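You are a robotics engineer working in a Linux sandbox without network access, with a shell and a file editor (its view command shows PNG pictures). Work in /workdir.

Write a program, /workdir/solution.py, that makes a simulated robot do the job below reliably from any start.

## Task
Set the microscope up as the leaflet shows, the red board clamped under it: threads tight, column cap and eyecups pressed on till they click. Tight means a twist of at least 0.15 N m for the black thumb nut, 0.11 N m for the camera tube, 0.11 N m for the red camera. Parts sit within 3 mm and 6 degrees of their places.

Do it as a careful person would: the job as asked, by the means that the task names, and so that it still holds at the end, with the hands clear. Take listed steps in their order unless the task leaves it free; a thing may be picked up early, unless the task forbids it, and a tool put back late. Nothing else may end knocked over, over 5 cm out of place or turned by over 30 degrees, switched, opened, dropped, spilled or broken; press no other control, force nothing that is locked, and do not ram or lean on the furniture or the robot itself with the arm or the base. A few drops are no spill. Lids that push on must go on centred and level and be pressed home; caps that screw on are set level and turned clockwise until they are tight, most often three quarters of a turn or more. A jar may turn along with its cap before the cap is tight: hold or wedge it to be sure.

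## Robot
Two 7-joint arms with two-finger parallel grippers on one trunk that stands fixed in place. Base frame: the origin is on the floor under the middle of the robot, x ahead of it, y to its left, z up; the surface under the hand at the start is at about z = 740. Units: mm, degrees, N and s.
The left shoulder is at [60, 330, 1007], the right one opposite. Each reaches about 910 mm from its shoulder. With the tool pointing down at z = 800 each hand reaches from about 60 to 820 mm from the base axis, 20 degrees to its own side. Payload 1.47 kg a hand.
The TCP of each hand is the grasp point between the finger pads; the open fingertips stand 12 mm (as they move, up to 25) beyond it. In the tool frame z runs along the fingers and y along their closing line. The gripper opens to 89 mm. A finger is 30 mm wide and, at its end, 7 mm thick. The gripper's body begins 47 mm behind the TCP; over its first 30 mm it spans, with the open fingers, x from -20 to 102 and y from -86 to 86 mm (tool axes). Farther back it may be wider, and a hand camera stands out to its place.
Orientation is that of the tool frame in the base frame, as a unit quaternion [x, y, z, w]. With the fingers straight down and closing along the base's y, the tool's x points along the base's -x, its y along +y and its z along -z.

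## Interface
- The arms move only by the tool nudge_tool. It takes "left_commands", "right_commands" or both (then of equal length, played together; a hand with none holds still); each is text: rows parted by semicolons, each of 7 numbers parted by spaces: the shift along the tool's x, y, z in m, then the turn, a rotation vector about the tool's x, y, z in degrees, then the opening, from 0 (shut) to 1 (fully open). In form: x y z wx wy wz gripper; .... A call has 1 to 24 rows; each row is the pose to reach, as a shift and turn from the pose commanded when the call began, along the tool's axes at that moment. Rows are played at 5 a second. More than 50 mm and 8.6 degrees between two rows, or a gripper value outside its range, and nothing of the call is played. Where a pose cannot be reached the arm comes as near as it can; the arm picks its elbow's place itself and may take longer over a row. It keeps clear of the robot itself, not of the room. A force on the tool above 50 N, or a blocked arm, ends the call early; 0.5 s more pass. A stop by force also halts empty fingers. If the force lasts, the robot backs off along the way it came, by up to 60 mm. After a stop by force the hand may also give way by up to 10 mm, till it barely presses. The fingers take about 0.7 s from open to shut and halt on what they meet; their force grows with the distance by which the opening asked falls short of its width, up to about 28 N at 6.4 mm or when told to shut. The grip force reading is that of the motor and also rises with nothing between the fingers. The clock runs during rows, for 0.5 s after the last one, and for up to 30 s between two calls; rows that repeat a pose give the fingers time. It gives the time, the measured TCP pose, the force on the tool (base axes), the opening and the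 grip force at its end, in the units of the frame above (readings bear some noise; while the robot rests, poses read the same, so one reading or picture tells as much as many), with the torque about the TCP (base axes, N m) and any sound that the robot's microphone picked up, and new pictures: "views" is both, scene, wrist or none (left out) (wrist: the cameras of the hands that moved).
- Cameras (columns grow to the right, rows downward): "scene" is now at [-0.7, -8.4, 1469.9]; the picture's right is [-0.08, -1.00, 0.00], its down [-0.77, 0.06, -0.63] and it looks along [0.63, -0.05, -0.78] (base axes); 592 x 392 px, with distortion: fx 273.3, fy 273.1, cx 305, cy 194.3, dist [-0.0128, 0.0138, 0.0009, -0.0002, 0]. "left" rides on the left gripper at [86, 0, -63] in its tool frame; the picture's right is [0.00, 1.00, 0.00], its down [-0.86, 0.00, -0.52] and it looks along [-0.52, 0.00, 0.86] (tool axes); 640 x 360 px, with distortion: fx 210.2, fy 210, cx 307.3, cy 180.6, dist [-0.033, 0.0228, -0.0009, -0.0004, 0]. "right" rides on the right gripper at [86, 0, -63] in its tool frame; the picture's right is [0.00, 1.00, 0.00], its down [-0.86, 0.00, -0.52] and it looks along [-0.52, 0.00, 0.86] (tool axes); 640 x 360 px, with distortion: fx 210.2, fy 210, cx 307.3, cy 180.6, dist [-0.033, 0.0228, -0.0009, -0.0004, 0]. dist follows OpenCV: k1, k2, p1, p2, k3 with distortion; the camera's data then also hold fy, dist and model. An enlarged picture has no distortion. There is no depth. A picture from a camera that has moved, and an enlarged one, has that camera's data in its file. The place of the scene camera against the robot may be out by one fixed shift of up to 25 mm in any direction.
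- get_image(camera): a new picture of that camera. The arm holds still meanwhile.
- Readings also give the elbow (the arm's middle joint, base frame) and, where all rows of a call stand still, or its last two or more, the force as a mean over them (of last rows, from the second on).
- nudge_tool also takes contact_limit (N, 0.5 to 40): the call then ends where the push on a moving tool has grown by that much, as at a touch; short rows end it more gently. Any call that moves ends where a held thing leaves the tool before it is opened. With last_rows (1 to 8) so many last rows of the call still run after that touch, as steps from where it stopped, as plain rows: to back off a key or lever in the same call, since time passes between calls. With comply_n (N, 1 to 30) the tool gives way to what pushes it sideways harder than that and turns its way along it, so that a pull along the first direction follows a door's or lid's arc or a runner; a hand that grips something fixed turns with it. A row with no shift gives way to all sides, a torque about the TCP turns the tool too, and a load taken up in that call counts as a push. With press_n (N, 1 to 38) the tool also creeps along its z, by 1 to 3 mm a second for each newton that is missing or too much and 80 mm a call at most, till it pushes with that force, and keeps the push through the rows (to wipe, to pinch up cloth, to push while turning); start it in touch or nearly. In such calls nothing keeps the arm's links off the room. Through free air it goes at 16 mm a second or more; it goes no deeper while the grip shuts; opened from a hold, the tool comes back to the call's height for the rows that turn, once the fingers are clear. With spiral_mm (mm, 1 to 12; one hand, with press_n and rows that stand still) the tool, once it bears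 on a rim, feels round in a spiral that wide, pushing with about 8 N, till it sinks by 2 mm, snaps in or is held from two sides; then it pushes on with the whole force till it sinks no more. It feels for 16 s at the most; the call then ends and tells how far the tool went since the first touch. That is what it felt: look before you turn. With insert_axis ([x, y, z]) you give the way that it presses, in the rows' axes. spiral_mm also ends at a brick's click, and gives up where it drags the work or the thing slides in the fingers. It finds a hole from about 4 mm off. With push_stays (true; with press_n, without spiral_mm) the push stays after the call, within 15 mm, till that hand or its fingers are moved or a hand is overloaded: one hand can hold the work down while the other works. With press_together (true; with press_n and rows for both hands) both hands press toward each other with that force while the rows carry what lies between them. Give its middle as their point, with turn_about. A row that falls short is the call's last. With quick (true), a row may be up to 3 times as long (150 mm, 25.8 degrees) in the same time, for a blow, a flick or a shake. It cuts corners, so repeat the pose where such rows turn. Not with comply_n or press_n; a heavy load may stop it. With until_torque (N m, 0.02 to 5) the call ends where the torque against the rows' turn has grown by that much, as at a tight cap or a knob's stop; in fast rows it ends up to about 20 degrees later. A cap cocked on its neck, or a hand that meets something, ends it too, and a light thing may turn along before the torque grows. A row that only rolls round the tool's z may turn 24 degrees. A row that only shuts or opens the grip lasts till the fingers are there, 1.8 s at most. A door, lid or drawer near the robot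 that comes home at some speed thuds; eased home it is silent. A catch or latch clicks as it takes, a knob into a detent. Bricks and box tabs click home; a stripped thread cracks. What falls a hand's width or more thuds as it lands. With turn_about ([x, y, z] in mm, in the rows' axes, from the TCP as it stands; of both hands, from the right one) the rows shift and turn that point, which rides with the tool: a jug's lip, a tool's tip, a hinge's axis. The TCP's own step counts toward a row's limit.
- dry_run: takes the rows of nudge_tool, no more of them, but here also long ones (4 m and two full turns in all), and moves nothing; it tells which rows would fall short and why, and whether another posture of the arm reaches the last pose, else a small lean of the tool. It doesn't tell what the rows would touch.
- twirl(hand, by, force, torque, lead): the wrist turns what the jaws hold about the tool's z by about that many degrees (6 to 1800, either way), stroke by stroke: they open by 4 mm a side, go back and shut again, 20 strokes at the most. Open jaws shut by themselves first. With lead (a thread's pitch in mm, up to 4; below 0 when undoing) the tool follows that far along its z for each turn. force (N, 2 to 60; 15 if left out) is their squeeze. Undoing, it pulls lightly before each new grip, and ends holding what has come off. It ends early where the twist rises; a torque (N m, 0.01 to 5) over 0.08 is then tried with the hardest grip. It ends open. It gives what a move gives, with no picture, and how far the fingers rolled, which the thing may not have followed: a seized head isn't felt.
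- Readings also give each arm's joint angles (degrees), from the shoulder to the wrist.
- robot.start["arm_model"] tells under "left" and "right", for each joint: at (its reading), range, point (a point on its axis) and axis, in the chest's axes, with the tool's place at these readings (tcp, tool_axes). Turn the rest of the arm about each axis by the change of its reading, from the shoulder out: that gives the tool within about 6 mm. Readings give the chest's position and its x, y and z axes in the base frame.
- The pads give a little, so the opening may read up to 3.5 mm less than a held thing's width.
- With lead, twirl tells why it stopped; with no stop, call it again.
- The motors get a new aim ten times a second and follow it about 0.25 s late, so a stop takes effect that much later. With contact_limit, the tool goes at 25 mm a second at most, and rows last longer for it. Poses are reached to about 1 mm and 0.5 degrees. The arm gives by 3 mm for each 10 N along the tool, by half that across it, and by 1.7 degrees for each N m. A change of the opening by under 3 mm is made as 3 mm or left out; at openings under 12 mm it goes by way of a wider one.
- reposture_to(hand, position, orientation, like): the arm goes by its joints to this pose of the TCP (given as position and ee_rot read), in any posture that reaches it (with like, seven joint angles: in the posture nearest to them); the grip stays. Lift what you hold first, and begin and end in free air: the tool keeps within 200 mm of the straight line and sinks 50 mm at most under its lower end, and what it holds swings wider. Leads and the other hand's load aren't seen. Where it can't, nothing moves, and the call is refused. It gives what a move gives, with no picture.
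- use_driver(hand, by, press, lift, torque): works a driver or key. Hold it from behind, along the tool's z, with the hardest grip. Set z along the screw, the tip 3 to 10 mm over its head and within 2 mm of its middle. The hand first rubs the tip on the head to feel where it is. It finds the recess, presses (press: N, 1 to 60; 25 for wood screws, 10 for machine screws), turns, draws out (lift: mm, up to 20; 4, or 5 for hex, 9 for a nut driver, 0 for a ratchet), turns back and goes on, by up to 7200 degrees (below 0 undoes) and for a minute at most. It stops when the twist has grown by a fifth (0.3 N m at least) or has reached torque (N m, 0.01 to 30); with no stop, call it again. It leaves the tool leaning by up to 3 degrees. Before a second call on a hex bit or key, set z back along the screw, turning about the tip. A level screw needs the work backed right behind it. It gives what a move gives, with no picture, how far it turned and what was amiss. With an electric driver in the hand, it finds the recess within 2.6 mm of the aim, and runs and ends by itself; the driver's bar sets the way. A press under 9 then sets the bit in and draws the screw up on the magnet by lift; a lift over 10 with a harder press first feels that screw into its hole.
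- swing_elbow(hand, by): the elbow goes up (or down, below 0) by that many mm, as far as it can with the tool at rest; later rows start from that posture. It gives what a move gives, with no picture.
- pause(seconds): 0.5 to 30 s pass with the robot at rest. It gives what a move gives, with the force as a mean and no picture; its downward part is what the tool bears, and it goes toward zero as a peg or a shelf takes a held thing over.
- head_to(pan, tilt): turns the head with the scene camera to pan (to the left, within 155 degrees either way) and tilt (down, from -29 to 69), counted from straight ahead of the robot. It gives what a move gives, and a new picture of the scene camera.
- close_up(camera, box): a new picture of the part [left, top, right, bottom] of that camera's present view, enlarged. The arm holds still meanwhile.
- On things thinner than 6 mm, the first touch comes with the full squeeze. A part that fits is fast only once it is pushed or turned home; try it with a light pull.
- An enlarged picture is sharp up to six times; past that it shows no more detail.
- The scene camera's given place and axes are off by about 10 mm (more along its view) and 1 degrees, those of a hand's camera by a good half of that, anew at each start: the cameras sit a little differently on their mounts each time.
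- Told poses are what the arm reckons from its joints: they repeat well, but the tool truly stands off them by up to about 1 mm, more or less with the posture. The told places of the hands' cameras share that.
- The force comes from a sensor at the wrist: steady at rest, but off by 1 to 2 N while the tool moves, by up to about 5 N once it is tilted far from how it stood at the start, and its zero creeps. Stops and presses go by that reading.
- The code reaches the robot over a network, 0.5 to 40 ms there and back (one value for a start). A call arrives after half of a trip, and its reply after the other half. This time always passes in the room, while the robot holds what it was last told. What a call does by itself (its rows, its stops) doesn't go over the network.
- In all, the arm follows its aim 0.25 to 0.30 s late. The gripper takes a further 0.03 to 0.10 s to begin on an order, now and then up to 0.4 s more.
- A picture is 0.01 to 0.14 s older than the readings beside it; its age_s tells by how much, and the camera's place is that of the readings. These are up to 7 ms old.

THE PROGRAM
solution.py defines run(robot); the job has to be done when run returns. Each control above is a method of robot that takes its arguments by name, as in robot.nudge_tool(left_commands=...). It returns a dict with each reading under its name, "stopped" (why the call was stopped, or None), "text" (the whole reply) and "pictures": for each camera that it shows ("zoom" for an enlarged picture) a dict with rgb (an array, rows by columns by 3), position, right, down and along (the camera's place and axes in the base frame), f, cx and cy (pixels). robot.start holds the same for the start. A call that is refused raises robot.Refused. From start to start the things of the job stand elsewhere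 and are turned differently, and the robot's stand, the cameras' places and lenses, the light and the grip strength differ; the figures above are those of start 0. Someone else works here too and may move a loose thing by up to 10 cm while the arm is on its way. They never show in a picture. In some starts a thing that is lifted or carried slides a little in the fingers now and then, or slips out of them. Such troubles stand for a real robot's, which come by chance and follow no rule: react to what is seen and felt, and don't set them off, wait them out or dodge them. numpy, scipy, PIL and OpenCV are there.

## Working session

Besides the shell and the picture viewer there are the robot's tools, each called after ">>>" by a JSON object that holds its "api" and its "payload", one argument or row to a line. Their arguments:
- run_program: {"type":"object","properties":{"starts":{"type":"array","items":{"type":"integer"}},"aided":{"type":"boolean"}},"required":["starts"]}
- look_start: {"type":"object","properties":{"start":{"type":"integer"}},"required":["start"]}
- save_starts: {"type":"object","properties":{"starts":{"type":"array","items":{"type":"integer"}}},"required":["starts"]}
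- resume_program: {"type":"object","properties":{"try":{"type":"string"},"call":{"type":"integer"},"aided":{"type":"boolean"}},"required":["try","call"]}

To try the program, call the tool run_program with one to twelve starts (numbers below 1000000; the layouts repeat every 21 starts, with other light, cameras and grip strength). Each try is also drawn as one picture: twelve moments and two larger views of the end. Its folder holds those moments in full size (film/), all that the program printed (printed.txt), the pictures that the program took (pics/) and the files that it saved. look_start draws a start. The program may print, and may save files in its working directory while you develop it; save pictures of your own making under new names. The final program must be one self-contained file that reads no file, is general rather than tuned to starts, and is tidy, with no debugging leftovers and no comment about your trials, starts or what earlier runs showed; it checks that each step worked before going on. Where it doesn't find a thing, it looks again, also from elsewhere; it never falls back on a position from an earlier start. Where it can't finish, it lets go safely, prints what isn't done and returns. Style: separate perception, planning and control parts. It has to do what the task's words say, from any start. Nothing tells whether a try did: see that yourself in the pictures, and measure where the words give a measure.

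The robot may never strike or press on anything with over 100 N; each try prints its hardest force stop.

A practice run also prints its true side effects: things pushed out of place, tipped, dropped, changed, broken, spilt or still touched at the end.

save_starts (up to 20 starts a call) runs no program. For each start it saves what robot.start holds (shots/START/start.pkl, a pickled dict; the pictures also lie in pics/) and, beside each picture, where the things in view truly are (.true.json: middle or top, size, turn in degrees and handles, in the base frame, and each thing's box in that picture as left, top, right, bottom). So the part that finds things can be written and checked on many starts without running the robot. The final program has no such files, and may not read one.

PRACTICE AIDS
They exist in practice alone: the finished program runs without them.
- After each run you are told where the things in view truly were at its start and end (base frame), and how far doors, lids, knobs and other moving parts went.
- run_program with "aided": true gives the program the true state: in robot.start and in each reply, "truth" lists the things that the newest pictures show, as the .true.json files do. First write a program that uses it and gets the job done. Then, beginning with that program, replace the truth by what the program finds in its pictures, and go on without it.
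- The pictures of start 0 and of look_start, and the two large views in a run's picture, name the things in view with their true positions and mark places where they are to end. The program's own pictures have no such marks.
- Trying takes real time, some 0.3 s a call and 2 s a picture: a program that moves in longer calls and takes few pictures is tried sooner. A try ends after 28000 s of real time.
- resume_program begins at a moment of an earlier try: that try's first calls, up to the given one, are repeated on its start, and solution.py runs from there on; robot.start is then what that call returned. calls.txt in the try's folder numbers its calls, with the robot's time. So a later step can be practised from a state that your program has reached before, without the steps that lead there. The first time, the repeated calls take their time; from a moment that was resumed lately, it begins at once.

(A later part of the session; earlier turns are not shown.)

```bash
cd /workdir; cat src/50_plan.py
```

```text
# =====================================================================================
# Planning: the leaflet's steps, and where each thing can be held
# =====================================================================================

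@dataclass(eq=False)
class Step:
    """A thing of this kind goes to a seat on an earlier one, guided over the last mm of its way down."""
    name: str
    kind: str
    parent: str
    seat: np.ndarray
    guided: float
    drop: float = 0.0
    clicks: bool = False
    twist: float = 0.0


def pair(kind, parent, seats, guided, **more):
    return [Step(f'{side} {kind}', kind, parent.format(side), seat, guided, **more)
            for side, seat in zip(('left', 'right'), seats)]


STEPS = [
    Step('holder', 'holder', 'base', shift(z=DECK), 5),
    Step('board', 'board', 'holder', shift(z=12), 3, drop=2.5),
    *pair('clamp', 'holder', [shift(0, STUD_Y * side, 13.8) for side in SIDES], 20),
    *pair('nut', 'holder', [shift(0, STUD_Y * side, 21.8) for side in SIDES], 12, twist=0.15),
    Step('sleeve', 'sleeve', 'base', shift(COLUMN_X, 0, 30), COLUMN_TOP - 30),
    Step('arm', 'arm', 'base', shift(COLUMN_X, 0, 140), COLUMN_TOP - 140),
    Step('cap', 'cap', 'base', shift(COLUMN_X, 0, COLUMN_TOP - 11), 11, clicks=True),
    Step('zoom', 'zoom', 'arm', shift(-COLUMN_X, 0, -18), 49),
    Step('head', 'head', 'zoom', shift(z=88.5), 19),
    *pair('eyepiece', 'head', [mouth @ shift(z=-20) for mouth in MOUTHS], 20),
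    *pair('eyecup', '{} eyepiece', [shift(z=42)] * 2, 6, clicks=True),
    Step('tube', 'tube', 'head', PORT, 7, twist=0.11),
    Step('camera', 'camera', 'tube', shift(z=35), 7, twist=0.11),
    *pair('lamp', 'base', [shift(0, SOCKET_Y * side, DECK) @ turn(Z, -90 * side) for side in SIDES], 16)]


@dataclass
class Pinch:
    """Two opposite sides: the point between them, their headings, and how far past it the fingertips may go."""
    middle: tuple
    headings: tuple
    width: float
    depths: tuple
    cost: float = 0.0
    steepest: float = 180.0
    firm: bool = True


def makeshift(middle, headings, width, depths):
    """A pinch that is good enough only to move a thing to a better place."""
    return Pinch(middle, headings, width, depths, 5, 60, False)


ENDS, ALL_ROUND = (None,), tuple(range(0, 180, 30))
PINCHES = {
    'holder': [Pinch((0, 0, 7.5), (0,), 52, (5.5, 3.5)),
               *(makeshift((0, STUD_Y * side, 28), ALL_ROUND, 6, (8,)) for side in SIDES)],
    'board': [Pinch((0, 0, 1), (0,), 34, (2.7,), steepest=0), makeshift((0, 0, 1), (0,), 34, (2.7, 0.2)),
              makeshift((0, 0, 1), (90,), 62, (2.7, 0.2))],
    'clamp': [Pinch((0, 0, 6), (90,), 34, (2.8, 1), steepest=10), Pinch((0, 0, 6), (0,), 16, (4.5, 2.8, 1), 2),
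              makeshift((0, 0, 6), (90,), 34, (4.5, 3))],
    'nut': [Pinch((0, 0, 8.5), (0,), 24, (6, 4.8, 3.5)), makeshift((0, 0, 6.5), ENDS, 13, (8, 5))],
    'sleeve': [Pinch((0, 0, 98), (0,), 38, (18, 12, 7)), Pinch((0, 0, 65), (0,), 38, (14, 8), 1),
               makeshift((0, 0, 100), (45,), 53, (14, 8))],
    'arm': [Pinch((-6, 0, 45), (90,), 52, (14, 9)), Pinch((0, 0, 46), (0,), 52, (12, 7)),
            makeshift((0, 0, 48), (45, 135), 73, (12,))],
    'cap': [Pinch((0, 0, 8.5), (0,), 34, (6.5, 5, 3.5)), makeshift((0, 0, 8.5), (45,), 48, (6, 3.5)),
            makeshift((0, 0, 8), ENDS, 16, (10,))],
    'zoom': [Pinch((0, 0, 98), (0, 90), 46, (10, 7, 4)), Pinch((0, 0, 72), ALL_ROUND, 56.4, (14, 8), 0.5, 75),
             makeshift((0, 0, 99), (45, 135), 65, (10, 6))],
    'head': [Pinch((12, 0, 42), (90,), 54, (16, 11, 7)), makeshift((17.4, 0, 65), ALL_ROUND, 20, (2,)),
             makeshift((9, 0, 50), (30, 150), 72, (8,))],
    'eyepiece': [Pinch((0, 0, 34), (0,), 30, (11, 8, 5)), makeshift((0, 0, 24), ENDS, 48, (9, 5))],
    'eyecup': [Pinch((0, 0, 11), (0,), 35, (8, 6, 4)), makeshift((0, 0, 7), ENDS, 14, (10, 6))],
    'tube': [Pinch((0, 0, 21), (0,), 29, (14, 10, 6)), makeshift((0, 0, 20.7), ENDS, 41.5, (9, 5))],
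    'camera': [Pinch((0, 0, 28), (0,), 46, (15, 10)), makeshift((0, 0, 30), (45,), 62, (12,))],
    'lamp': [Pinch((0, 0, 30), (0, 90), 24, (11, 8, 5)), makeshift((0, 0, 30), (45, 135), 33.5, (10, 6)),
             makeshift((0, 0, 62), ALL_ROUND, 6.6, (12,))]}
LEANS = (0, *(side * lean for lean in (8, 15, 22, 28, 35, 42, 50, 60, 75, 90, 105, 120, 135, 150) for side in SIDES), 180)


@dataclass(eq=False)
class Grasp:
    """The tool's frame in the frame of the thing that it holds."""
    tool: np.ndarray
    width: float
    cost: float
    firm: bool


@lru_cache(maxsize=None)
def grasps_of(kind):
    grasps, flips = [], (0, 180)[:1 + kind.symmetry % 2]
    for pinch in PINCHES[kind.name]:
        for across, flip, lean, aside, depth in product(pinch.headings, flips, LEANS, (0, -8, 8), pinch.depths):
            if abs(lean) <= pinch.steepest and (lean or not aside):
                closing = turn(X, 90) if across is None else turn(Z, across - 90 + flip)
                tool = pose(pinch.middle) @ closing @ turn(Y, 180 + lean) @ shift(-aside, 0, depth - fingertip(pinch.width))
                cost = pinch.cost + min(abs(lean) / 25, 3) + 0.12 * (pinch.depths[0] - depth) + 0.04 * abs(aside)
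                grasps.append(Grasp(tool, pinch.width, cost, pinch.firm))
    return grasps


# =====================================================================================
# Planning: the reach of the arms and the room that they need
# =====================================================================================

DOWN = turn(Y, 180)


def beads(start, end, radius):
    """Balls (rows of centre and radius) along a line."""
    count = int(np.linalg.norm(np.subtract(end, start)) / min(radius, 18)) + 2
    return np.c_[np.linspace(start, end, count), np.full(count, radius)]


@lru_cache(maxsize=200)
def hand_balls(width, spacing=5):
    """Balls that cover the gripper, its camera and the wrist, in the tool's frame."""
    rims = Shape(finger_solids(width), spacing).edges
    rows = [rims[rims[:, 9] == 0][:, [0, 1, 2, 9]],
            beads((91, -3, -68), (91, 3, -68), 19), beads((88, 0, -80), (33, 0, -118), 12),
            beads((-42, -10, -96), (-42, 10, -96), 20), beads((0, 0, -140), (0, 0, -180), 40),
            beads((0, 0, -200), (0, 0, -245), 44)]
    rows += [beads((x, radius - 54, z), (x, 54 - radius, z), radius)
             for x, z, radius in ((12, -57, 11), (-12, -57, 11), (0, -56, 10), (0, -80, 26), (0, -112, 35))]
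    knuckle = [np.interp(width, (0, 22, 44, 67, WIDEST), values) for values in ((45, 56, 65, 74, 81), (-42, -48, -55, -63, -71))]
    tip, half = fingertip(width), width / 2
    for side in SIDES:
        rows += [beads((x, side * (half + 9), tip - 45), (x, side * 20, -76), 7) for x in (-9, 9)]
        bends = [(0, side * y, z) for y, z in ((half + 10, tip - 36), (half + 26, tip - 61), knuckle, (45, -91))]
        rows += [beads(start, end, 9) for start, end in zip(bends, bends[1:])]
    return np.vstack(rows)


@lru_cache(maxsize=None)
def outer_balls(width):
    """Those of the hand's balls that a flat surface can touch first."""
    balls = hand_balls(width)
    return balls[np.unique((balls[:, :3] @ Probe.SIGHTS.T + balls[:, 3:]).argmax(axis=0))]


def shape_balls(shape, frame):
    """Balls that cover a shape at a frame."""
    points = probe_of(shape, 200).points[:3].T
    return np.c_[carry(frame, points), np.full(len(points), shape.radius / 25)]


def spread_balls(frames, balls):
    """The balls, given in a frame, at each of the frames."""
    centres = balls[:, :3] @ frames[:, :3, :3].swapaxes(1, 2) + frames[:, None, :3, 3]
    return np.concatenate([centres, np.broadcast_to(balls[:, 3:], (*centres.shape[:2], 1))], axis=2)


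def clearance(balls, bodies, enough):
    """For each set of balls, its least distance from the bodies, up to what is enough."""
    least = np.full(balls.shape[:2], float(enough))
    centres, radii = balls[..., :3], balls[..., 3]
    low, high = (centres - balls[..., 3:]).min(axis=(0, 1)), (centres + balls[..., 3:]).max(axis=(0, 1))
    for body in bodies:
        if np.linalg.norm(body.centre - body.centre.clip(low, high)) < body.shape.radius + enough:
            local = carry(inverse(body.frame), centres)
            outside = np.maximum(body.shape.hull.min(axis=0) - local, local - body.shape.hull.max(axis=0))
            near = outside.max(axis=2) < radii + enough
            least[near] = np.minimum(least[near], body.shape.distance(local[near]) - radii[near])
    return least.min(axis=1)


def headroom(balls):
    return (balls[..., 2] - balls[..., 3]).min(axis=-1) - TABLE


def excess(values, easy, limit):
    """A cost that grows from 0 at the easy value to 1 at the limit, and is infinite beyond."""
    share = np.maximum((np.asarray(values) - easy) / (limit - easy), 0)
    return np.where(share > 1, np.inf, share ** 2)


class Limb:
    """What one arm can reach with its elbow up and out. A state is a tool's position, lean and unwound yaw."""

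    UPPER, FORE, FORE_BEND, TOOL, OFFSET, SWIVEL = 297.7, 351.2, np.radians(12.7), 246.8, 76.0, np.radians(30)

    def __init__(self, name, shoulder):
        self.name, self.shoulder, self.side = name, np.array(shoulder, float), np.sign(shoulder[1])
        self.home = shift(300, 480 * self.side, 1060) @ turn(Z, 60 * self.side) @ DOWN

    def posture(self, frames):
        """The tool's root, the wrist, and the direction from there up the forearm."""
        along = frames[..., :3, 2]
        wrist = root = frames[..., :3, 3] - self.TOOL * along
        for _ in range(3):
            span = np.linalg.norm(self.shoulder - wrist, axis=-1, keepdims=True)
            back = (self.shoulder - wrist) / span
            level = unit(np.cross(back, Z))
            out = np.cos(self.SWIVEL) * np.cross(level, back) + np.sin(self.SWIVEL) * self.side * level
            cosine = (self.FORE ** 2 + span ** 2 - self.UPPER ** 2) / (2 * self.FORE * span)
            rise = np.arccos(cosine.clip(-1, 1)) + self.FORE_BEND
            forearm = np.cos(rise) * back + np.sin(rise) * out
            wrist = root + self.OFFSET * unit(forearm - along * np.sum(forearm * along, axis=-1, keepdims=True))
        return root, wrist, forearm

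    def roll(self, frames):
        """The tool's yaw, and how far it has rolled from the place near the end of the last joint's range."""
        yaw = np.degrees(np.arctan2(-frames[..., 1, 0] - frames[..., 0, 1], frames[..., 1, 1] - frames[..., 0, 0]))
        reach = frames[..., :3, 3] - self.TOOL * frames[..., :3, 2] - self.shoulder
        radial = np.degrees(np.arctan2(reach[..., 1], reach[..., 0]))
        roll = (self.side * (yaw - radial) + 45) % 360 - 45
        return radial + self.side * roll, roll

    def strain(self, frames):
        """A cost for each frame of the tool; infinite where the arm can't take it."""
        _, wrist, forearm = self.posture(frames)
        span, roll = np.linalg.norm(wrist - self.shoulder, axis=-1), self.roll(frames)[1]
        lean = np.degrees(np.arccos(-frames[..., 2, 2].clip(-1, 1)))
        straight = -np.sum(forearm * frames[..., :3, 2], axis=-1)
        return (3 * excess(span, 590, 640) + excess(-span, -330, -250) + 2 * excess(-roll, -5, 35)
                + 2 * excess(roll, 250, 300) + excess(straight, 0.9, 1.01) + 2 * excess(-straight, 0.5, 0.9)
                + 5 * excess(lean, 0, 90) + 12 * excess(lean, 48, 85)
                + excess(-self.side * wrist[..., 1], 0, 200))

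    def balls(self, frames, held):
        """The balls of the hand, the wrist and the forearm at each frame."""
        root, wrist, forearm = self.posture(frames)
        limb = [((root + wrist) / 2, 55)] + [(wrist + up * forearm, 68 + up / 14) for up in range(0, 281, 70)]
        limb = np.stack([np.c_[centres, np.full(len(frames), radius)] for centres, radius in limb], axis=1)
        return np.concatenate([spread_balls(frames, held), limb], axis=1)

    def state(self, frame):
        along = frame[:3, 2]
        return np.r_[frame[:3, 3], unit(np.cross(-Z, along))[:2] * angle_between(-Z, along), self.roll(frame)[0]]

    @staticmethod
    def frames(states):
        lean = Rotation.from_rotvec(states[:, 3:] * (1, 1, 0), degrees=True)
        frames = np.tile(pose(), (len(states), 1, 1))
        frames[:, :3, :3] = (lean * Rotation.from_rotvec(states[:, 3:] * Z, degrees=True)).as_matrix()
        frames[:, :3, 3] = states[:, :3]
        return frames @ DOWN

    def between(self, first, second, stride, swing):
        """Frames from one state to another, at most the stride (mm) and the swing (degrees) apart."""
        change = second - first
        count = int(max(np.linalg.norm(change[:3]) / stride, (np.linalg.norm(change[3:5]) + abs(change[5])) / swing))
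        return self.frames(np.linspace(first, second, count + 2))


def cheapest_path(costs, revise):
    """The cheapest nodes from node 0 to node 1, where revise tells what a link with a hopeful cost really costs."""
    while True:
        best, before = np.r_[0, np.full(len(costs) - 1, np.inf)], np.zeros(len(costs), int)
        changed = np.array([0])
        while len(changed):
            offers = best[changed, None] + costs[changed]
            better = np.flatnonzero(offers.min(axis=0) < np.minimum(best, best[1]))
            before[better], best[better] = changed[offers.argmin(axis=0)[better]], offers.min(axis=0)[better]
            changed = better
        if np.isinf(best[1]):
            return None
        path = [1]
        while path[0]:
            path.insert(0, before[path[0]])
        for link in reversed(list(zip(path, path[1:]))):
            cost = revise(*sorted(link))
            if cost > costs[link] + 1e-6:
                costs[link] = costs[link[::-1]] = cost
                break
        else:
            return path


def find_way(limb, start, end, held, bodies):
    """States from start to end that keep the arm and what it holds clear of the bodies, and high over the table."""
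    ends = [limb.state(start), limb.state(end)]
    states = list(ends)
    for state, pull, rise in product(ends, (0, 0.3, 0.6, 1), (0, 50, 110, 190)):
        front = np.array([420, 200 * limb.side, max(state[2], 930)])
        states.append(np.r_[state[:3] + pull * (front - state[:3]) + rise * Z, state[3:]])
        if pull == 1 or rise == 110:
            states.append(states[-1] * (1, 1, 1, 0, 0, 1))
    plain, chance = len(states), np.random.default_rng(0)
    states = np.r_[states, np.repeat(states, 5, axis=0) + chance.normal(size=(5 * plain, 6)) * (70, 90, 40, 12, 12, 30)]
    change = states[:, None] - states
    lengths = np.linalg.norm(change[..., :3], axis=2) + np.linalg.norm(change[..., 3:], axis=2) + 40
    at_ends = limb.balls(np.array([start, end]), held)
    least = min(10, clearance(at_ends, bodies, 20).min() - 2)
    lowest = min(25, headroom(at_ends).min() - 2)

    def crowding(frames):
        balls = limb.balls(frames, held)
        return excess(-clearance(balls, bodies, 40), -40, -least), excess(-headroom(balls), -135, -lowest)

    @lru_cache(maxsize=None)
    def revise(first, second):
        frames = limb.between(states[first], states[second], 20, 10)
        strain, roll = limb.strain(frames)[1:-1], limb.roll(frames)[1]
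        if np.isinf(strain).any() or np.abs(np.diff(roll)).max() > 90:
            return np.inf
        near, low = crowding(frames)
        sideways = np.linalg.norm(change[first, second] * (1, 1, 0, 1, 1, 1)) + 1
        return lengths[first, second] * (1 + 8 * near.mean()) + 8 * sideways * low.mean() + 2 * strain.sum()

    for count in (plain, len(states)):
        frames = limb.frames(states[:count])
        free = np.isfinite(limb.strain(frames) + sum(crowding(frames))) | (np.arange(count) < 2)
        costs = np.where(free & free[:, None], lengths[:count, :count], np.inf)
        if path := cheapest_path(costs * (1 if count == plain else 3), revise):
            return list(states[path])


# =====================================================================================
# Planning: which hand takes a thing how, and where it is put down on the way
# =====================================================================================

STROKE = 90


@dataclass(eq=False)
class Station:
    """A place of a thing: its like frames, its way out, and how far and how wide open the empty hand comes."""
    frames: list
    way_out: np.ndarray
    standoff: float = 140.0
    gaps: tuple = (7.0, 3.5)
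    stroke: float = 0.0
    cost: float = 0.0
    final: bool = False

    def sweeps(self, frames, tools, count):
        """The tool's frames along the empty hand's way, and along the way that it goes with the thing."""
        shares = np.linspace(0, 1, count) ** 2
        strokes = [frames @ turn(Z, -self.stroke * share) @ np.linalg.inv(frames) @ tools
                   for share in np.linspace(1, 0, count, endpoint=False) if self.stroke]
        return (np.array([tools @ shift(z=-self.standoff * share) for share in shares] + strokes),
                np.array([pose(self.way_out * share) @ tools for share in shares[::max(1, count // 6)]]
                         + [pose(self.way_out) @ tools]))


@dataclass
class Visit:
    """A hand's call at a station."""
    station: Station
    frame: np.ndarray
    tool: np.ndarray
    opening: float

    @property
    def hover(self):
        return self.tool @ shift(z=-self.station.standoff)

    @property
    def lifted(self):
        return moved(self.tool, self.station.way_out)


@dataclass
class Leg:
    limb: Limb
    grasp: Grasp
    pick: Visit
    put: Visit


def lying_station(thing):
    return Station([thing.frame @ spin for spin in thing.kind.turns], 40 * Z)


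def seat_station(step, seat):
    spins = Kind('thread', None, Kind.ROUND).turns if step.twist else KINDS[step.kind].turns
    return Station([seat @ shift(z=step.drop) @ spin for spin in spins], seat[:3, 2] * (step.guided + 25),
                   standoff=60, gaps=(3.5,), stroke=STROKE if step.twist else 0, final=True)


def spare_stations(thing, bodies, outline):
    """Free places on the table at which the thing can be put down to be taken anew."""
    kind = thing.kind
    toppled = angle_between(thing.frame[:3, 2], Z) > 60
    rests = [rest for rest in kind.rests if rest[2, 2] > 0.99 or toppled and abs(rest[2, 2]) < 0.25][:3]
    spots = np.array(list(product(range(440, 761, 25), range(-500, 501, 25), [TABLE])), float)
    stations = []
    for rest in rests:
        upright = rest[2, 2] > 0.99
        for yaw in range(0, 360 // kind.symmetry if upright else 360, 30):
            frames = np.array([pose(spot) @ turn(Z, yaw) @ rest for spot in spots[:1]]).repeat(len(spots), axis=0)
            frames[:, :3, 3] += spots - spots[0]
            balls = spread_balls(frames, shape_balls(kind.shape, pose())[::3])
            room = np.minimum(clearance(balls, bodies, 70), inside(outline, balls).min(axis=1) + 5)
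            worth = 3 * excess(-room, -70, -14) + np.abs(spots[:, 1]) / 600 + np.abs(spots[:, 0] - 500) / 400
            for _ in range(8 if upright else 3):
                best = worth.argmin()
                if np.isfinite(worth[best]):
                    stations.append(replace(lying_station(Thing(kind, frames[best])), cost=2.5 + worth[best] / 2))
                worth[np.linalg.norm(spots - spots[best], axis=1) < 110] = np.inf
    return stations


@lru_cache(maxsize=None)
def suits(kind, grasp, opening):
    """Whether the open hand gets to the grasp, and shuts, without meeting the thing elsewhere."""
    way = np.array([grasp.tool @ shift(z=-back) for back in range(0, 61, 6)])
    thing = [Body(kind.shape, pose())]
    return (clearance(spread_balls(way, hand_balls(opening)), thing, 5).min() > 2
            and clearance(spread_balls(way[:1], hand_balls(grasp.width)), thing, 5).min() > -1.2)


class RouteSearch:
    """Finds the legs by which the hands bring a thing from the first station to the second, by way of others."""

    def __init__(self, kind, stations, holds, bodies):
        self.kind, self.stations, self.holds, self.bodies = kind, stations, holds, bodies
        self.hopes = [self.screen(station) for station in stations]
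        self.visits = {}
        count = len(stations)
        self.costs = np.full((count + len(holds),) * 2, np.inf)
        self.costs[:count, count:] = [hopes.min(axis=1) for hopes in self.hopes]
        self.costs[count:, :count] = self.costs[:count, count:].T

    def screen(self, station):
        """The hopeful cost of each hold at each of the station's frames, by reach and by height over the table."""
        hopes = np.full((len(self.holds), len(station.frames)), np.inf)
        for limb, width in {(limb, grasp.width) for limb, grasp in self.holds}:
            rows = [row for row, hold in enumerate(self.holds) if hold[0] is limb and hold[1].width == width]
            frames = np.tile(station.frames, (len(rows), 1, 1))
            tools = frames @ np.repeat([self.holds[row][1].tool for row in rows], len(station.frames), axis=0)
            costs = np.repeat([self.holds[row][1].cost / 2 + station.cost + 0.01 for row in rows], len(station.frames))
            clear = np.repeat([self.holds[row][1].firm or not station.final for row in rows], len(station.frames))
            clear &= tools[:, 2, 2] < -0.1
            clear[clear] = headroom(spread_balls(tools[clear], outer_balls(width))) > 1.2
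            ways = np.concatenate(station.sweeps(frames[clear], tools[clear], 2))
            costs[clear] += limb.strain(ways).max(axis=0, initial=0)
            costs[clear] += np.where(np.ptp(limb.roll(ways)[1], axis=0) > 180, np.inf, 0)
            hopes[rows] = np.where(clear, costs, np.inf).reshape(len(rows), -1)
        return hopes

    def visit(self, station, limb, grasp, frame):
        """The visit with the opening that suits best, and what its closeness to other things costs."""
        tool = frame @ grasp.tool
        empty, laden = station.sweeps(frame, tool, 13)
        best = (np.inf, None)
        for rank, gap_ in enumerate(station.gaps):
            span = 2 * np.linalg.norm(self.kind.shape.hull[:, :2], axis=1).max() if station.stroke else grasp.width
            opening = round(min(span + 2 * gap_, WIDEST), 1)
            least = np.inf if suits(self.kind, grasp, opening) else 0
            for frames, width in ((laden[:1], grasp.width), (empty, opening), (laden, grasp.width)):
                if least > 0.7:
                    balls = limb.balls(frames, hand_balls(width))
                    least = min(least, clearance(balls, self.bodies, 12).min(), 12 * (headroom(balls).min() > 1))
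            cost = rank + 4 * excess(-least, -12, -0.7) ** 2
            if cost < best[0]:
                best = (cost, Visit(station, frame, tool, opening))
            if cost < 1:
                break
        return best

    def revise(self, place, node):
        hold = node - len(self.stations)
        station, hopes = self.stations[place], self.hopes[place][hold]
        while np.isfinite(hopes.min()) and (place, hold, hopes.argmin()) not in self.visits:
            spin = hopes.argmin()
            cost, self.visits[place, hold, spin] = self.visit(station, *self.holds[hold], station.frames[spin])
            hopes[spin] += cost
        return hopes.min()

    def routes(self):
        """Routes with their costs, the cheapest first; each leaves out the visits of the one before."""
        while path := cheapest_path(self.costs, self.revise):
            places, holds = path[::2], [node - len(self.stations) for node in path[1::2]]
            legs = []
            for hold, ends in zip(holds, zip(places, places[1:])):
                visits = [self.visits[place, hold, self.hopes[place][hold].argmin()] for place in ends]
                legs.append(Leg(*self.holds[hold], *visits))
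            yield legs, sum(self.costs[link] for link in zip(path, path[1:]))
            for place in places[:2]:
                hopes = self.hopes[place][holds[0]]
                hopes[hopes.argmin()] += 2
```

```bash
cd /workdir; cat dev/lib.py dev/sv.py dev/d1.py dev/p1.py dev/xcore.py dev/e7.py dev/mk.sh dev/tr.py
```

```text
import glob,sys,pickle,time,json
sys.path.insert(0,'/workdir/dev')
def load_src(ns,upto='99'):
    for f in sorted(glob.glob('/workdir/src/*.py')):
        if f.split('/')[-1][:2]<=upto: exec(compile(open(f).read(),f,'exec'),ns)
load_src(globals())
from mont import mont
np.set_printoptions(precision=2,suppress=True,linewidth=170)
def log(n): return pickle.load(open(glob.glob('/workdir/runs/%03d_*/log.pkl'%n)[0],'rb'))
def overlay(view,bodies,k=1,crop=None,others=(),flip=True,gain=1.0):
    im=cv2.resize((255*(view.rgb/255.)**(1/gain)).astype(np.uint8),None,fx=k,fy=k,interpolation=cv2.INTER_CUBIC); al=[]
    for b in bodies:
        i,l,t,_,_=visible_edges(b,view,[o for o in list(bodies)+list(others) if o is not b])
        if not len(l): continue
        P=carry(b.frame,l); uv=view.project(P); al.append(uv)
        d=t@b.frame[:3,:3].T*b.shape.spacing*.2
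        for a,c in zip(view.project(P-d),view.project(P+d)):
            cv2.line(im,tuple(np.round(((a+.5)*k-.5)*16).astype(int).tolist()),tuple(np.round(((c+.5)*k-.5)*16).astype(int).tolist()),(0,255,0),1,cv2.LINE_AA,4)
    if crop and al:
        uv=np.vstack(al); c=(uv.min(0)+uv.max(0))/2*k; h=max((uv.max(0)-uv.min(0)).max()*k/2*1.12,20)
        s=crop/2/h; im=cv2.warpAffine(im,np.array([[s,0,crop/2-s*c[0]],[0,s,crop/2-s*c[1]]]),(crop,crop),flags=cv2.INTER_AREA if s<1 else cv2.INTER_LINEAR)
    return im[::-1,::-1].copy() if flip else im
from lib import *
def slog(s): return pickle.load(open('/workdir/runs/%03d_start%d/log.pkl'%(7 if s<10 else 8,s),'rb'))
if __name__=='__main__':
    L=slog(int(sys.argv[1]))
    S=[p['rgb'][::-1,::-1] for p in L if p['tag']=='survey']
    # order: far row left->right, near row
    o=[5,4,3,9,10,11,0,1,2,8,7,6]
    mont([S[i] for i in [5,4,3,0,1,2,9,10,11,8,7,6]],3)
from sv import *
from tr import truth
M=pickle.load(open('MF.pkl','rb')); C=pickle.load(open('CF.pkl','rb'))
TN={'holder':'blue board holder','board':'red logic board','clamp':'toe clamp','sleeve':'height sleeve','zoom':'zoom body','eyepiece':'eyepiece','lamp':'spot lamp','nut':'black thumb nut','cap':'column cap','eyecup':'rubber eyecup','head':'binocular head','arm':'focus arm'}
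LOOSE='holder board clamp clamp nut nut sleeve arm cap zoom head eyepiece eyepiece eyecup eyecup tube camera lamp lamp'.split()
def detect(s):
    ps=[p for p in slog(s) if p['tag']=='survey']; vs=[View(p,M[s,p['cam']]) for p in ps]
    out=table_outline([Evidence(v,C[s,p['cam']]) for v,p in zip(vs,ps)])
    ev=[Evidence(v,C[s,p['cam']],out) for v,p in zip(vs,ps)]
    F=find_things([k for k in KINDS.values() if not k.loose],ev,out)
    fs=[]
    for cam in('left','right'):
        fv=[View(p,M[s,cam]) for p in slog(s) if p['tag']=='finger' and p['cam']==cam]; b=Body(Shape(finger_solids(88.75),2.),fv[0].told@inverse(HAND_CAMERA)); fs+=[(b,v) for v in fv]
    T=[f.thing for f in F if f.thing.kind.name!='leaflet']
    q=fit_edges(fs+[(t,v) for t in T for v in views_of(t,ev,12)],[FreeMount(M[s,c]) for c in('left','right')]+[FreeBody([t],(8,8,.5,.1,.1,3)) for t in T],stages=COARSE_TO_FINE+COARSE_TO_FINE[-1:])
    print('q%.2f'%q,twist_of(M[s,'left']),twist_of(M[s,'right'])) if len(sys.argv)==2 else 0
    ev=[Evidence(v,C[s,p['cam']],out) for v,p in zip(vs,ps)]
    for e in ev:
        for f in F: e.explain(f.thing)
    G=find_things([KINDS[n] for n in LOOSE],ev,out,[f.thing for f in F])
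    pickle.dump(out,open('/workdir/dev/det/o%d.pkl'%s,'wb'))
    return vs,F,G
def report(s,F,G,full=False):
    T=truth(s); o=[]
    for g in F+G:
        n=g.thing.kind.name; c=g.thing.centre; tilt=angle_between(g.thing.frame[:3,2],Z)
        ts=sorted([t for t in T if t['name']==TN.get(n)],key=lambda t:np.linalg.norm(c-t['centre']))
        e=np.linalg.norm(c-ts[0]['centre']) if ts else 0; dt=abs(tilt-ts[0]['tilt']) if ts else (abs(tilt-90) if n=='tube' else tilt)
        if n in('eyecup','eyepiece') and e>30 and len(ts)<2: e=0; dt=tilt
        if full or e>(12 if n in('arm','head') else 6) or dt>8 or g.share<.2 or g.support<.33: o.append('%s(%d,%d,%d) e%.0f t%.0f/%s s%.2f q%.2f'%(n,*c,e,tilt,ts[0]['tilt'] if ts else '-',g.share,g.support))
    print(s,len(F),len(G),'; '.join(o),flush=True)
if __name__=='__main__':
    for s in map(int,sys.argv[1:]):
        t=time.time(); vs,F,G=detect(s); report(s,F,G,len(sys.argv)==2); print('  %.0fs'%(time.time()-t),end=' ')
        pickle.dump([(g.thing.kind.name,g.thing.frame) for g in F+G],open('/workdir/dev/det/%d.pkl'%s,'wb'))
        if len(sys.argv)==2:
            print({k.name:[int(angle_between(r[:3,2],Z)) for r in k.rests] for k in KINDS.values()})
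            mont([overlay(vs[i],[g.thing for g in F+G]) for i in [5,4,3,0,1,2,9,10,11,8,7,6]],3,scale=.8)
from lib import *
LIMBS=[Limb('left',(60,330,1007)),Limb('right',(60,-330,1007))]
def desc(l):
    def v(x):
        s=l.limb.state(x.tool); return '(%d,%d l%d r%d o%d)'%(x.frame[0,3],x.frame[1,3],np.hypot(*s[3:5]),l.limb.roll(x.tool)[1],x.opening)
    return '%s g%d/%.1f %s>%s'%(l.limb.name[0],angle_between(l.grasp.tool[:3,2],-Z),l.grasp.cost,v(l.pick),v(l.put))
def sim(s,full):
    T=[Thing(KINDS[n],f) for n,f in pickle.load(open('det/%d.pkl'%s,'rb'))]; out=pickle.load(open('det/o%d.pkl'%s,'rb'))
    placed={'base':[t for t in T if t.kind.name=='base'][0]}; o=[]; t00=time.time()
    for st in STEPS:
        t0=time.time(); seat=placed[st.parent].frame@st.seat
        c=[t for t in T if t.kind.name==st.kind and t not in placed.values()]
        if not c: o.append(st.name+' MISSING'); continue
        th=max(c,key=lambda t:t.centre[1]); B=[t for t in T if t is not th]
        if angle_between(th.frame[:3,2],Z)<8 or st.kind=='clamp': th.frame=aligned(th.frame,Z) if st.kind!='arm' else th.frame
        th.frame=th.kind.righted(th.frame)
        holds=[(l,g) for l in LIMBS for g in grasps_of(th.kind)]
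        S=[lying_station(th),seat_station(st,seat)]
        r=next(RouteSearch(th.kind,S,holds,B).routes(),None)
        if r is None or r[1]>10: r=next(RouteSearch(th.kind,S+spare_stations(th,B,out),holds,B).routes(),None)
        t1=time.time(); txt='NO ROUTE'
        if r:
            txt='%.1f '%r[1]+' | '.join(desc(l) for l in r[0])
            for l in r[0]:
                hb=hand_balls(l.grasp.width,12)
                w=[find_way(l.limb,l.limb.home,l.pick.hover,hand_balls(WIDEST,12),B+[Body(th.shape,l.pick.frame)]),
                   find_way(l.limb,l.pick.lifted,l.put.lifted,np.vstack([hb,shape_balls(th.shape,inverse(l.grasp.tool))]),B),
                   find_way(l.limb,l.put.hover,l.limb.home,hand_balls(l.put.opening,12),B+[Body(th.shape,l.put.frame)])]
                txt+=' w'+''.join(str(len(x)) if x else 'X' for x in w)
        if full or not r or 'X' in txt or r[1]>14: o.append('%s: %s  %.1fs %.1fs'%(st.name,txt,t1-t0,time.time()-t1))
        th.frame=seat; placed[st.name]=th
    print(s,placed['base'].frame[:2,3].round(),'%.0fs'%(time.time()-t00),'\n   '+'\n   '.join(o),flush=True)
if __name__=='__main__':
    for s in map(int,sys.argv[1:]): sim(s,len(sys.argv)==2)
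import numpy as np, pickle, time
from scipy.spatial.transform import Rotation as Rot
def pose(p,R=np.eye(3)):
    T=np.eye(4); T[:3,:3]=R; T[:3,3]=p; return T
def inv(T):
    return pose(-T[:3,:3].T@T[:3,3],T[:3,:3].T)
def rot(axis,deg):
    a={'x':[1,0,0],'y':[0,1,0],'z':[0,0,1]}[axis] if isinstance(axis,str) else axis
    a=np.array(a,float); return Rot.from_rotvec(a/np.linalg.norm(a)*np.radians(deg)).as_matrix()
DOWN=np.diag([-1.,1,-1])
CAM=pose([86,0,-63],np.array([[0,1,0],[-0.8567,0,-0.5157],[-0.5157,0,0.8567]]).T)
def down(p,yaw=0,pitch=0):
    return pose(p,rot('z',yaw)@rot('y',-pitch)@DOWN)
def look_pose(target,dist,yaw,elev):
    "tool pose whose camera looks at target from dist, heading yaw, elev deg below horizontal"
    R=rot('z',yaw)@rot('y',elev-58.95)@DOWN
    al=R@CAM[:3,2]
    c=np.array(target)-dist*al
    return pose(c-R@CAM[:3,3],R)
class X:
    def __init__(s,robot):
        s.r=robot; s.last=robot.start; s.g={'left':1.,'right':1.}; s.log=[]
    def T(s,h):
        return pose(s.last[h+'_position'],Rot.from_quat(s.last[h+'_ee_rot']).as_matrix())
    def call(s,name,**k):
        r=getattr(s.r,name)(**k)
        if 'left_position' in r: s.last=r
        return r
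    def move(s,h,T,g=None,step=45,astep=8,hold=0,**k):
        if g is not None: s.g[h]=g
        while True:
            D=inv(s.T(h))@T; t=D[:3,3]; w=Rot.from_matrix(D[:3,:3]).as_rotvec(degrees=True)
            n=int(max(1,np.ceil(np.linalg.norm(t)/step),np.ceil(np.linalg.norm(w)/astep)))
            m=min(n,24-hold)
            fr=[i/n for i in range(1,m+1)]+[m/n]*hold
            rows=';'.join(' '.join('%.5f'%v for v in [*(t*f/1000),*(w*f),s.g[h]]) for f in fr)
            r=s.call('nudge_tool',**{h+'_commands':rows},**k)
            if m==n or r['stopped']: break
        E=inv(s.T(h))@T
        e=np.linalg.norm(E[:3,3]); a=np.degrees(Rot.from_matrix(E[:3,:3]).magnitude())
        if r['stopped'] or e>3 or a>2: print('move',h,np.round(T[:3,3]),'err %.1f %.1f'%(e,a),r['stopped'])
        return r
    def pic(s,cam,box=None,tag=''):
        r=s.call('get_image',camera=cam) if box is None else s.call('close_up',camera=cam,box=[int(round(b)) for b in box])
        p=dict(list(r['pictures'].values())[0]); p['cam']=cam; p['tag']=tag; p['box']=box
        p['state']={k:v for k,v in s.last.items() if k not in('pictures','text')}
        s.log.append(p); return p
    def save(s,name='log.pkl'):
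        pickle.dump(s.log,open(name,'wb'))
    def zoom(s,h,z,c=(307,180),tag=''):
        w,hh=320/z,180/z
        return s.pic(h,[c[0]-w,c[1]-hh,c[0]+w,c[1]+hh],tag)
    def park(s):
        s.move('left',down([280,470,1050])); s.move('right',down([280,-470,1050]))
def rodr(a,t):
    K=np.array([[0,-a[2],a[1]],[a[2],0,-a[0]],[-a[1],a[0],0]])
    return np.eye(3)+np.sin(t)*K+(1-np.cos(t))*K@K
class Kin:
    def __init__(s,start,h):
        m=start['arm_model'][h]; s.q0=np.array(m['at']); s.lim=np.array(m['range'])
        s.pt=np.array(m['point'])+np.array(start['chest position']); s.ax=np.array(m['axis']); s.ax/=np.linalg.norm(s.ax,axis=1)[:,None]
        s.T0=pose(np.array(m['tcp'])+np.array(start['chest position']),Rot.from_matrix(np.array(m['tool_axes']).T).as_matrix())
    def fk(s,q):
        R=np.eye(3); t=np.zeros(3); P=[];A=[]
        for i in range(7):
            P.append(R@s.pt[i]+t); A.append(R@s.ax[i])
            Ri=rodr(s.ax[i],np.radians(q[i]-s.q0[i])); t=t+R@(s.pt[i]-Ri@s.pt[i]); R=R@Ri
        return pose(t,R)@s.T0,np.array(P),np.array(A)
    def ik(s,T,q,it=60,free7=True):
        q=np.array(q,float); lo,hi=s.lim[:,0]+4,s.lim[:,1]-4
        if free7: lo=lo.copy();hi=hi.copy();lo[6]=-1e3;hi[6]=1e3
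        for k in range(it):
            F,P,A=s.fk(q)
            e=np.r_[T[:3,3]-F[:3,3],200*Rot.from_matrix(T[:3,:3]@F[:3,:3].T).as_rotvec()]
            if np.linalg.norm(e)<.3: return q
            J=np.vstack([np.cross(A,F[:3,3]-P).T,200*A.T])
            d=J.T@np.linalg.solve(J@J.T+100*np.eye(6),e); d*=min(1,.3/np.abs(d).max())
            q=np.clip(q+np.degrees(d),lo,hi)
        return None
def goto(x,h,T,**k):
    K=Kin(x.r.start,h); q=np.array(x.last[h+'_joint angles'])
    q2=K.ik(T,q)
    if q2 is None: print('no ik',h,np.round(T[:3,3])); return False
    if abs(q2[6])>172 or np.degrees(Rot.from_matrix((inv(x.T(h))@T)[:3,:3]).magnitude())>120:
        q2[6]=(q2[6]+180)%360-180
        try:
            x.call('reposture_to',hand=h,position=[float(v) for v in T[:3,3]],orientation=[float(v) for v in Rot.from_matrix(T[:3,:3]).as_quat()],like=[float(v) for v in q2])
        except x.r.Refused as e:
            print('refused',e); return False
    x.move(h,T,**k); return True
def proj(p,P):
    d=np.atleast_2d(P)-p['position']; z=d@p['along']
    return np.c_[p['cx']+p['f']*(d@p['right'])/z,p['cy']+p['f']*(d@p['down'])/z]
def shoot(x,h,c,r,tag=''):
    "zoomed picture of a ball"
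    C=x.T(h)@CAM; d=C[:3,:3].T@(np.array(c)-C[:3,3]); u=307+210*d[0]/d[2]; v=180+210*d[1]/d[2]
    z=np.clip(180/(210*r/d[2]),1.1,6)
    u=np.clip(u,320/z,640-320/z); v=np.clip(v,180/z,360-180/z)
    return x.zoom(h,z,(u,v),tag)
def rep(x,h,T,tag):
    print(tag,'t%.1f'%x.last['time'],'err',np.round(x.T(h)[:3,3]-T[:3,3],1),np.round(x.last[h+'_joint angles']).astype(int),np.round(x.last[h+'_elbow']).astype(int))
    x.log.append((h,x.T(h),x.last[h+'_joint angles'],x.last[h+'_elbow']))
def rows(x,h,Ts):
    o=[]
    for T in Ts:
        D=inv(x.T(h))@T; o.append(' '.join('%.5f'%v for v in [*(D[:3,3]/1000),*Rot.from_matrix(D[:3,:3]).as_rotvec(degrees=True),1]))
    return ';'.join(o)
def run(robot):
    x=X(robot)
    for h,s in(('left',1),('right',-1)):
        T=down([430,s*400,1080],s*20); x.move(h,T); rep(x,h,T,'pre')
        q=np.array(x.last[h+'_joint angles']); q[0]-=180; q[1]*=-1; q[2]+=180
        try:
            r=x.call('reposture_to',hand=h,position=[float(v) for v in T[:3,3]],orientation=[float(v) for v in Rot.from_matrix(T[:3,:3]).as_quat()],like=[float(v) for v in q]); print(r['text'].split('\n')[-1])
        except robot.Refused as e: print('refused',e)
        rep(x,h,T,'flip')
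    h='right'
    r=robot.dry_run(right_commands=rows(x,h,[down([560,-100,1050]),down([700,0,1000]),down([900,0,1000])])); print(r)
    r=robot.dry_run(right_commands=rows(x,h,[down([500,-300,1050],-100),down([500,-300,1050],-200),down([500,-300,1050],-300)])); print(r['text'])
    r=robot.dry_run(right_commands=rows(x,h,[down([500,-300,1050],60),down([500,-300,1050],120)])); print(r['text'])
    for h,s in(('right',-1),('left',1)):
        for p,yaw,pitch in (([600,150,1050],0,0),([620,20,1070],0,0),([640,0,1070],0,0),([450,100,900],0,0),([450,450,900],0,0),([450,450,900],90,0),([650,450,920],180,-30),([800,350,920],180,-45),([600,350,920],90,0),([600,350,920],0,45),([600,350,920],0,60),([480,150,920],0,0),([280,470,1050],0,0)):
            T=down([p[0],s*p[1],p[2]],s*yaw,pitch); x.move(h,T); rep(x,h,T,'%s %d %d'%(p,yaw,pitch))
            if p[0]==800:
                for by in (-60,60): x.call('swing_elbow',hand=h,by=by); rep(x,h,T,'swing%d'%by)
    x.save()
#!/bin/bash
cat /workdir/dev/xcore.py "$@" > /workdir/solution.py
import json,glob
def truth(s):
    out={}
    for f in glob.glob('/workdir/shots/%d/pics/*.true.json'%s):
        for t in json.load(open(f))['things']: out[t['name'],tuple(t['centre'])]=t
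    return list(out.values())
if __name__=='__main__':
    from collections import Counter
    print([len(truth(s)) for s in range(20)]); print(Counter(t['name'] for s in range(20) for t in truth(s)))
    for s in range(20): print(s,[(t['name'][-6:],t['tilt'],t['centre'][2]) for t in truth(s) if t['tilt']>0])
```

```bash
cd /workdir; ls runs runs/007_start0 runs/007_start0/pics | head -80; ls shots/0 shots/0/pics; python3 - <<'E'
import json
d=json.load(open('/workdir/shots/0/pics/000_scene.true.json'))
for k,v in d.items():
    if k!='things': print(k,v)
for t in d['things']: print(t)
E
```

```text
runs:
002_start1
003_start1
004_start1
005_start1
006_start8
007_start0
007_start1
007_start2
007_start3
007_start4
007_start5
007_start6
007_start7
007_start8
007_start9
008_start10
008_start11
008_start12
008_start13
008_start14
008_start15
008_start16
008_start17
008_start18
008_start19
009_start1
010_start1
011_start1

runs/007_start0:
calls.txt
film
film.png
log.pkl
pics
printed.txt
solution.py

runs/007_start0/pics:
000_left.json
000_left.png
000_right.json
000_right.png
000_scene.json
000_scene.png
005_zoom.json
005_zoom.png
006_zoom.json
006_zoom.png
007_zoom.json
007_zoom.png
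009_zoom.json
009_zoom.png
012_zoom.json
012_zoom.png
014_zoom.json
014_zoom.png
016_zoom.json
016_zoom.png
019_zoom.json
019_zoom.png
023_zoom.json
023_zoom.png
024_zoom.json
024_zoom.png
025_zoom.json
025_zoom.png
027_zoom.json
027_zoom.png
029_zoom.json
029_zoom.png
032_zoom.json
032_zoom.png
034_zoom.json
034_zoom.png
036_zoom.json
036_zoom.png
039_zoom.json
039_zoom.png
shots/0:
pics
start.pkl

shots/0/pics:
000_left.json
000_left.png
000_left.true.json
000_right.json
000_right.png
000_right.true.json
000_scene.json
000_scene.png
000_scene.true.json
time_s 0.0
{'name': 'blue board holder', 'centre': [656.0, -306.0, 757.0], 'size': [128.0, 52.0, 35.0], 'yaw': -91.0, 'tilt': 0, 'foot_top_z': [740.0, 775.0], 'box': [347, 171, 386, 185]}
{'name': 'red logic board', 'centre': [552.0, -295.0, 755.0], 'size': [62.0, 34.0, 4.0], 'yaw': -90.0, 'tilt': 0, 'foot_top_z': [753.0, 757.0], 'box': [361, 195, 380, 204]}
{'name': 'toe clamp', 'centre': [552.0, -375.0, 757.0], 'size': [34.0, 16.0, 8.0], 'yaw': -90.0, 'tilt': 0, 'foot_top_z': [753.0, 761.0], 'box': [388, 194, 399, 200]}
{'name': 'toe clamp', 'centre': [552.0, -442.0, 757.0], 'size': [34.0, 16.0, 8.0], 'yaw': -90.0, 'tilt': 0, 'foot_top_z': [753.0, 761.0], 'box': [408, 194, 419, 199]}
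{'name': 'height sleeve', 'centre': [465.0, 262.0, 795.0], 'size': [38.0, 38.0, 110.0], 'yaw': 3.0, 'tilt': 0, 'foot_top_z': [740.0, 850.0], 'box': [177, 208, 204, 242]}
{'name': 'focus arm', 'centre': [771.0, 369.0, 774.0], 'size': [82.0, 160.0, 60.0], 'yaw': 81.0, 'tilt': 5, 'foot_top_z': [738.0, 810.0], 'box': [161, 153, 194, 183]}
{'name': 'zoom body', 'centre': [820.0, 143.0, 794.0], 'size': [64.0, 78.0, 108.0], 'yaw': -128.0, 'tilt': 0, 'foot_top_z': [740.0, 848.0], 'box': [228, 129, 249, 160]}
{'name': 'binocular head', 'centre': [458.0, 147.0, 785.0], 'size': [98.0, 99.0, 90.0], 'yaw': 8.0, 'tilt': 35, 'foot_top_z': [720.0, 850.0], 'box': [213, 209, 250, 243]}
{'name': 'eyepiece', 'centre': [463.0, 372.0, 764.0], 'size': [29.0, 29.0, 48.0], 'yaw': 115.0, 'tilt': 0, 'foot_top_z': [740.0, 788.0], 'box': [148, 227, 163, 242]}
{'name': 'eyepiece', 'centre': [453.0, -24.0, 764.0], 'size': [29.0, 29.0, 48.0], 'yaw': 3.0, 'tilt': 0, 'foot_top_z': [740.0, 788.0], 'box': [285, 221, 296, 236]}
{'name': 'spot lamp', 'centre': [700.0, -414.0, 787.0], 'size': [49.0, 24.0, 93.0], 'yaw': -12.0, 'tilt': 0, 'foot_top_z': [740.0, 833.0], 'box': [388, 148, 400, 174]}
{'name': 'spot lamp', 'centre': [781.0, -247.0, 787.0], 'size': [49.0, 24.0, 93.0], 'yaw': -15.0, 'tilt': 0, 'foot_top_z': [740.0, 833.0]}
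{'name': 'black thumb nut', 'centre': [814.0, -65.0, 746.0], 'size': [24.0, 24.0, 13.0], 'yaw': -76.0, 'tilt': 0, 'foot_top_z': [740.0, 753.0], 'box': [293, 150, 299, 155]}
{'name': 'black thumb nut', 'centre': [498.0, -590.0, 746.0], 'size': [24.0, 24.0, 13.0], 'yaw': 148.0, 'tilt': 0, 'foot_top_z': [740.0, 753.0], 'box': [457, 204, 466, 211]}
{'name': 'column cap', 'centre': [426.0, -233.0, 748.0], 'size': [34.0, 34.0, 16.0], 'yaw': -29.0, 'tilt': 0, 'foot_top_z': [740.0, 756.0], 'box': [352, 227, 367, 242]}
{'name': 'rubber eyecup', 'centre': [578.0, -616.0, 747.0], 'size': [36.0, 36.0, 14.0], 'yaw': 32.0, 'tilt': 0, 'foot_top_z': [740.0, 754.0], 'box': [453, 184, 465, 194]}
```

View /workdir/start0/pics/000_scene.png

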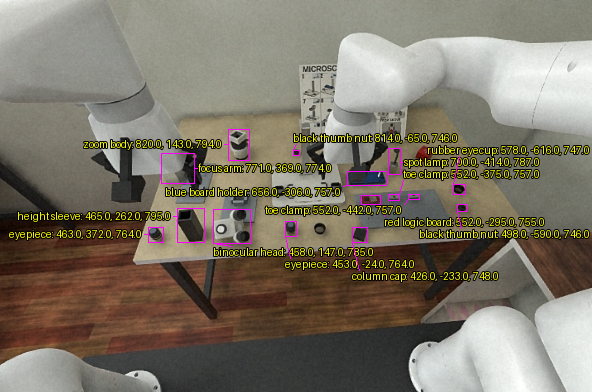

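```bash
cd /workdir/dev; export OMP_NUM_THREADS=1 OPENBLAS_NUM_THREADS=1; cat mont.py; python3 sv.py 0; cat ../runs/007_start0/calls.txt | cut -c1-200 | head -50; sed -n 1,60p e4.py
```

```text
import sys,numpy as np
from PIL import Image
def mont(files,cols,out='/tmp/m.png',scale=1):
    ims=[Image.open(f).convert('RGB') if isinstance(f,str) else Image.fromarray(f) for f in files]
    w=max(i.width for i in ims); h=max(i.height for i in ims)
    rows=(len(ims)+cols-1)//cols
    M=Image.new('RGB',(w*cols,h*rows))
    for k,i in enumerate(ims): M.paste(i,((k%cols)*w,(k//cols)*h))
    if scale!=1: M=M.resize((int(M.width*scale),int(M.height*scale)),Image.LANCZOS)
    M.save(out)
if __name__=='__main__':
    import glob
    d=sys.argv[1]; cols=int(sys.argv[2])
    fs=[]
    for n in sys.argv[3:]:
        fs+=sorted(glob.glob(f'/workdir/runs/{int(d):03d}_*/pics/{int(n):03d}_*.png'))
    mont(fs,cols)
1 2.8 s nudge_tool
2 5.8 s nudge_tool
3 8.4 s nudge_tool
4 8.4 s close_up
5 8.5 s close_up
6 8.5 s close_up
7 10.1 s nudge_tool
8 10.1 s close_up
9 11.9 s nudge_tool
10 11.9 s close_up
11 14.1 s nudge_tool
12 14.2 s close_up
13 16.7 s nudge_tool
14 16.7 s close_up
15 18.4 s nudge_tool
16 18.5 s close_up
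17 21.9 s nudge_tool
18 24.5 s nudge_tool
19 24.5 s close_up
20 24.5 s close_up
21 24.6 s close_up
22 27.0 s nudge_tool
23 27.0 s close_up
24 28.8 s nudge_tool
25 28.8 s close_up
26 31.0 s nudge_tool
27 31.0 s close_up
28 32.8 s nudge_tool
29 32.8 s close_up
30 34.9 s nudge_tool
31 35.0 s close_up
32 37.6 s nudge_tool
33 37.6 s close_up
34 37.6 s close_up
35 37.7 s close_up
def run(robot):
    t0=time.time()
    x=X(robot); x.park()
    for h,ys in(('left',(510,300,90)),('right',(-560,-340,-120))):
        for k,(xx,pitch,y) in enumerate([(516,0,y) for y in ys]+[(685,11,y) for y in ys[::-1]]):
            x.move(h,down([xx,y,1050],0,pitch))
            if k==0:
                x.pic(h,[70,195,300,324],'finger'); x.pic(h,[315,195,545,324],'finger')
            x.pic(h,[125,0,489,205],'survey')
        x.move(h,down([280,470 if h=='left' else -470,1050]))
    s=robot.start['pictures']['scene']
    for y in (330,-50,-430):
        u,v=proj(s,[640,y,760])[0]; w=s['f']*.3
        x.pic('scene',[u-w,v-w*.66,u+w,v+w*.66],'scene')
    if abs(robot.start['left_position'][0]-455.9)<1:
        import re
        for z,pitch in((780,0),(1060,0),(800,45)):
            x.move('left',down([600,330,max(z,1000)],0,pitch))
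            rows=[]
            for r in range(600,900,4):
                D=inv(x.T('left'))@down([60+r,330,z],0,pitch); rows.append((r,' '.join('%.5f'%v for v in [*D[:3,3]/1000,0,0,0,1])))
            a={780:22,1060:0,800:51}[z]
            print(z,pitch,rows[a][0],robot.dry_run(left_commands=';'.join(t for r,t in rows[a:a+24]))['text'][:260])
    x.save()
```

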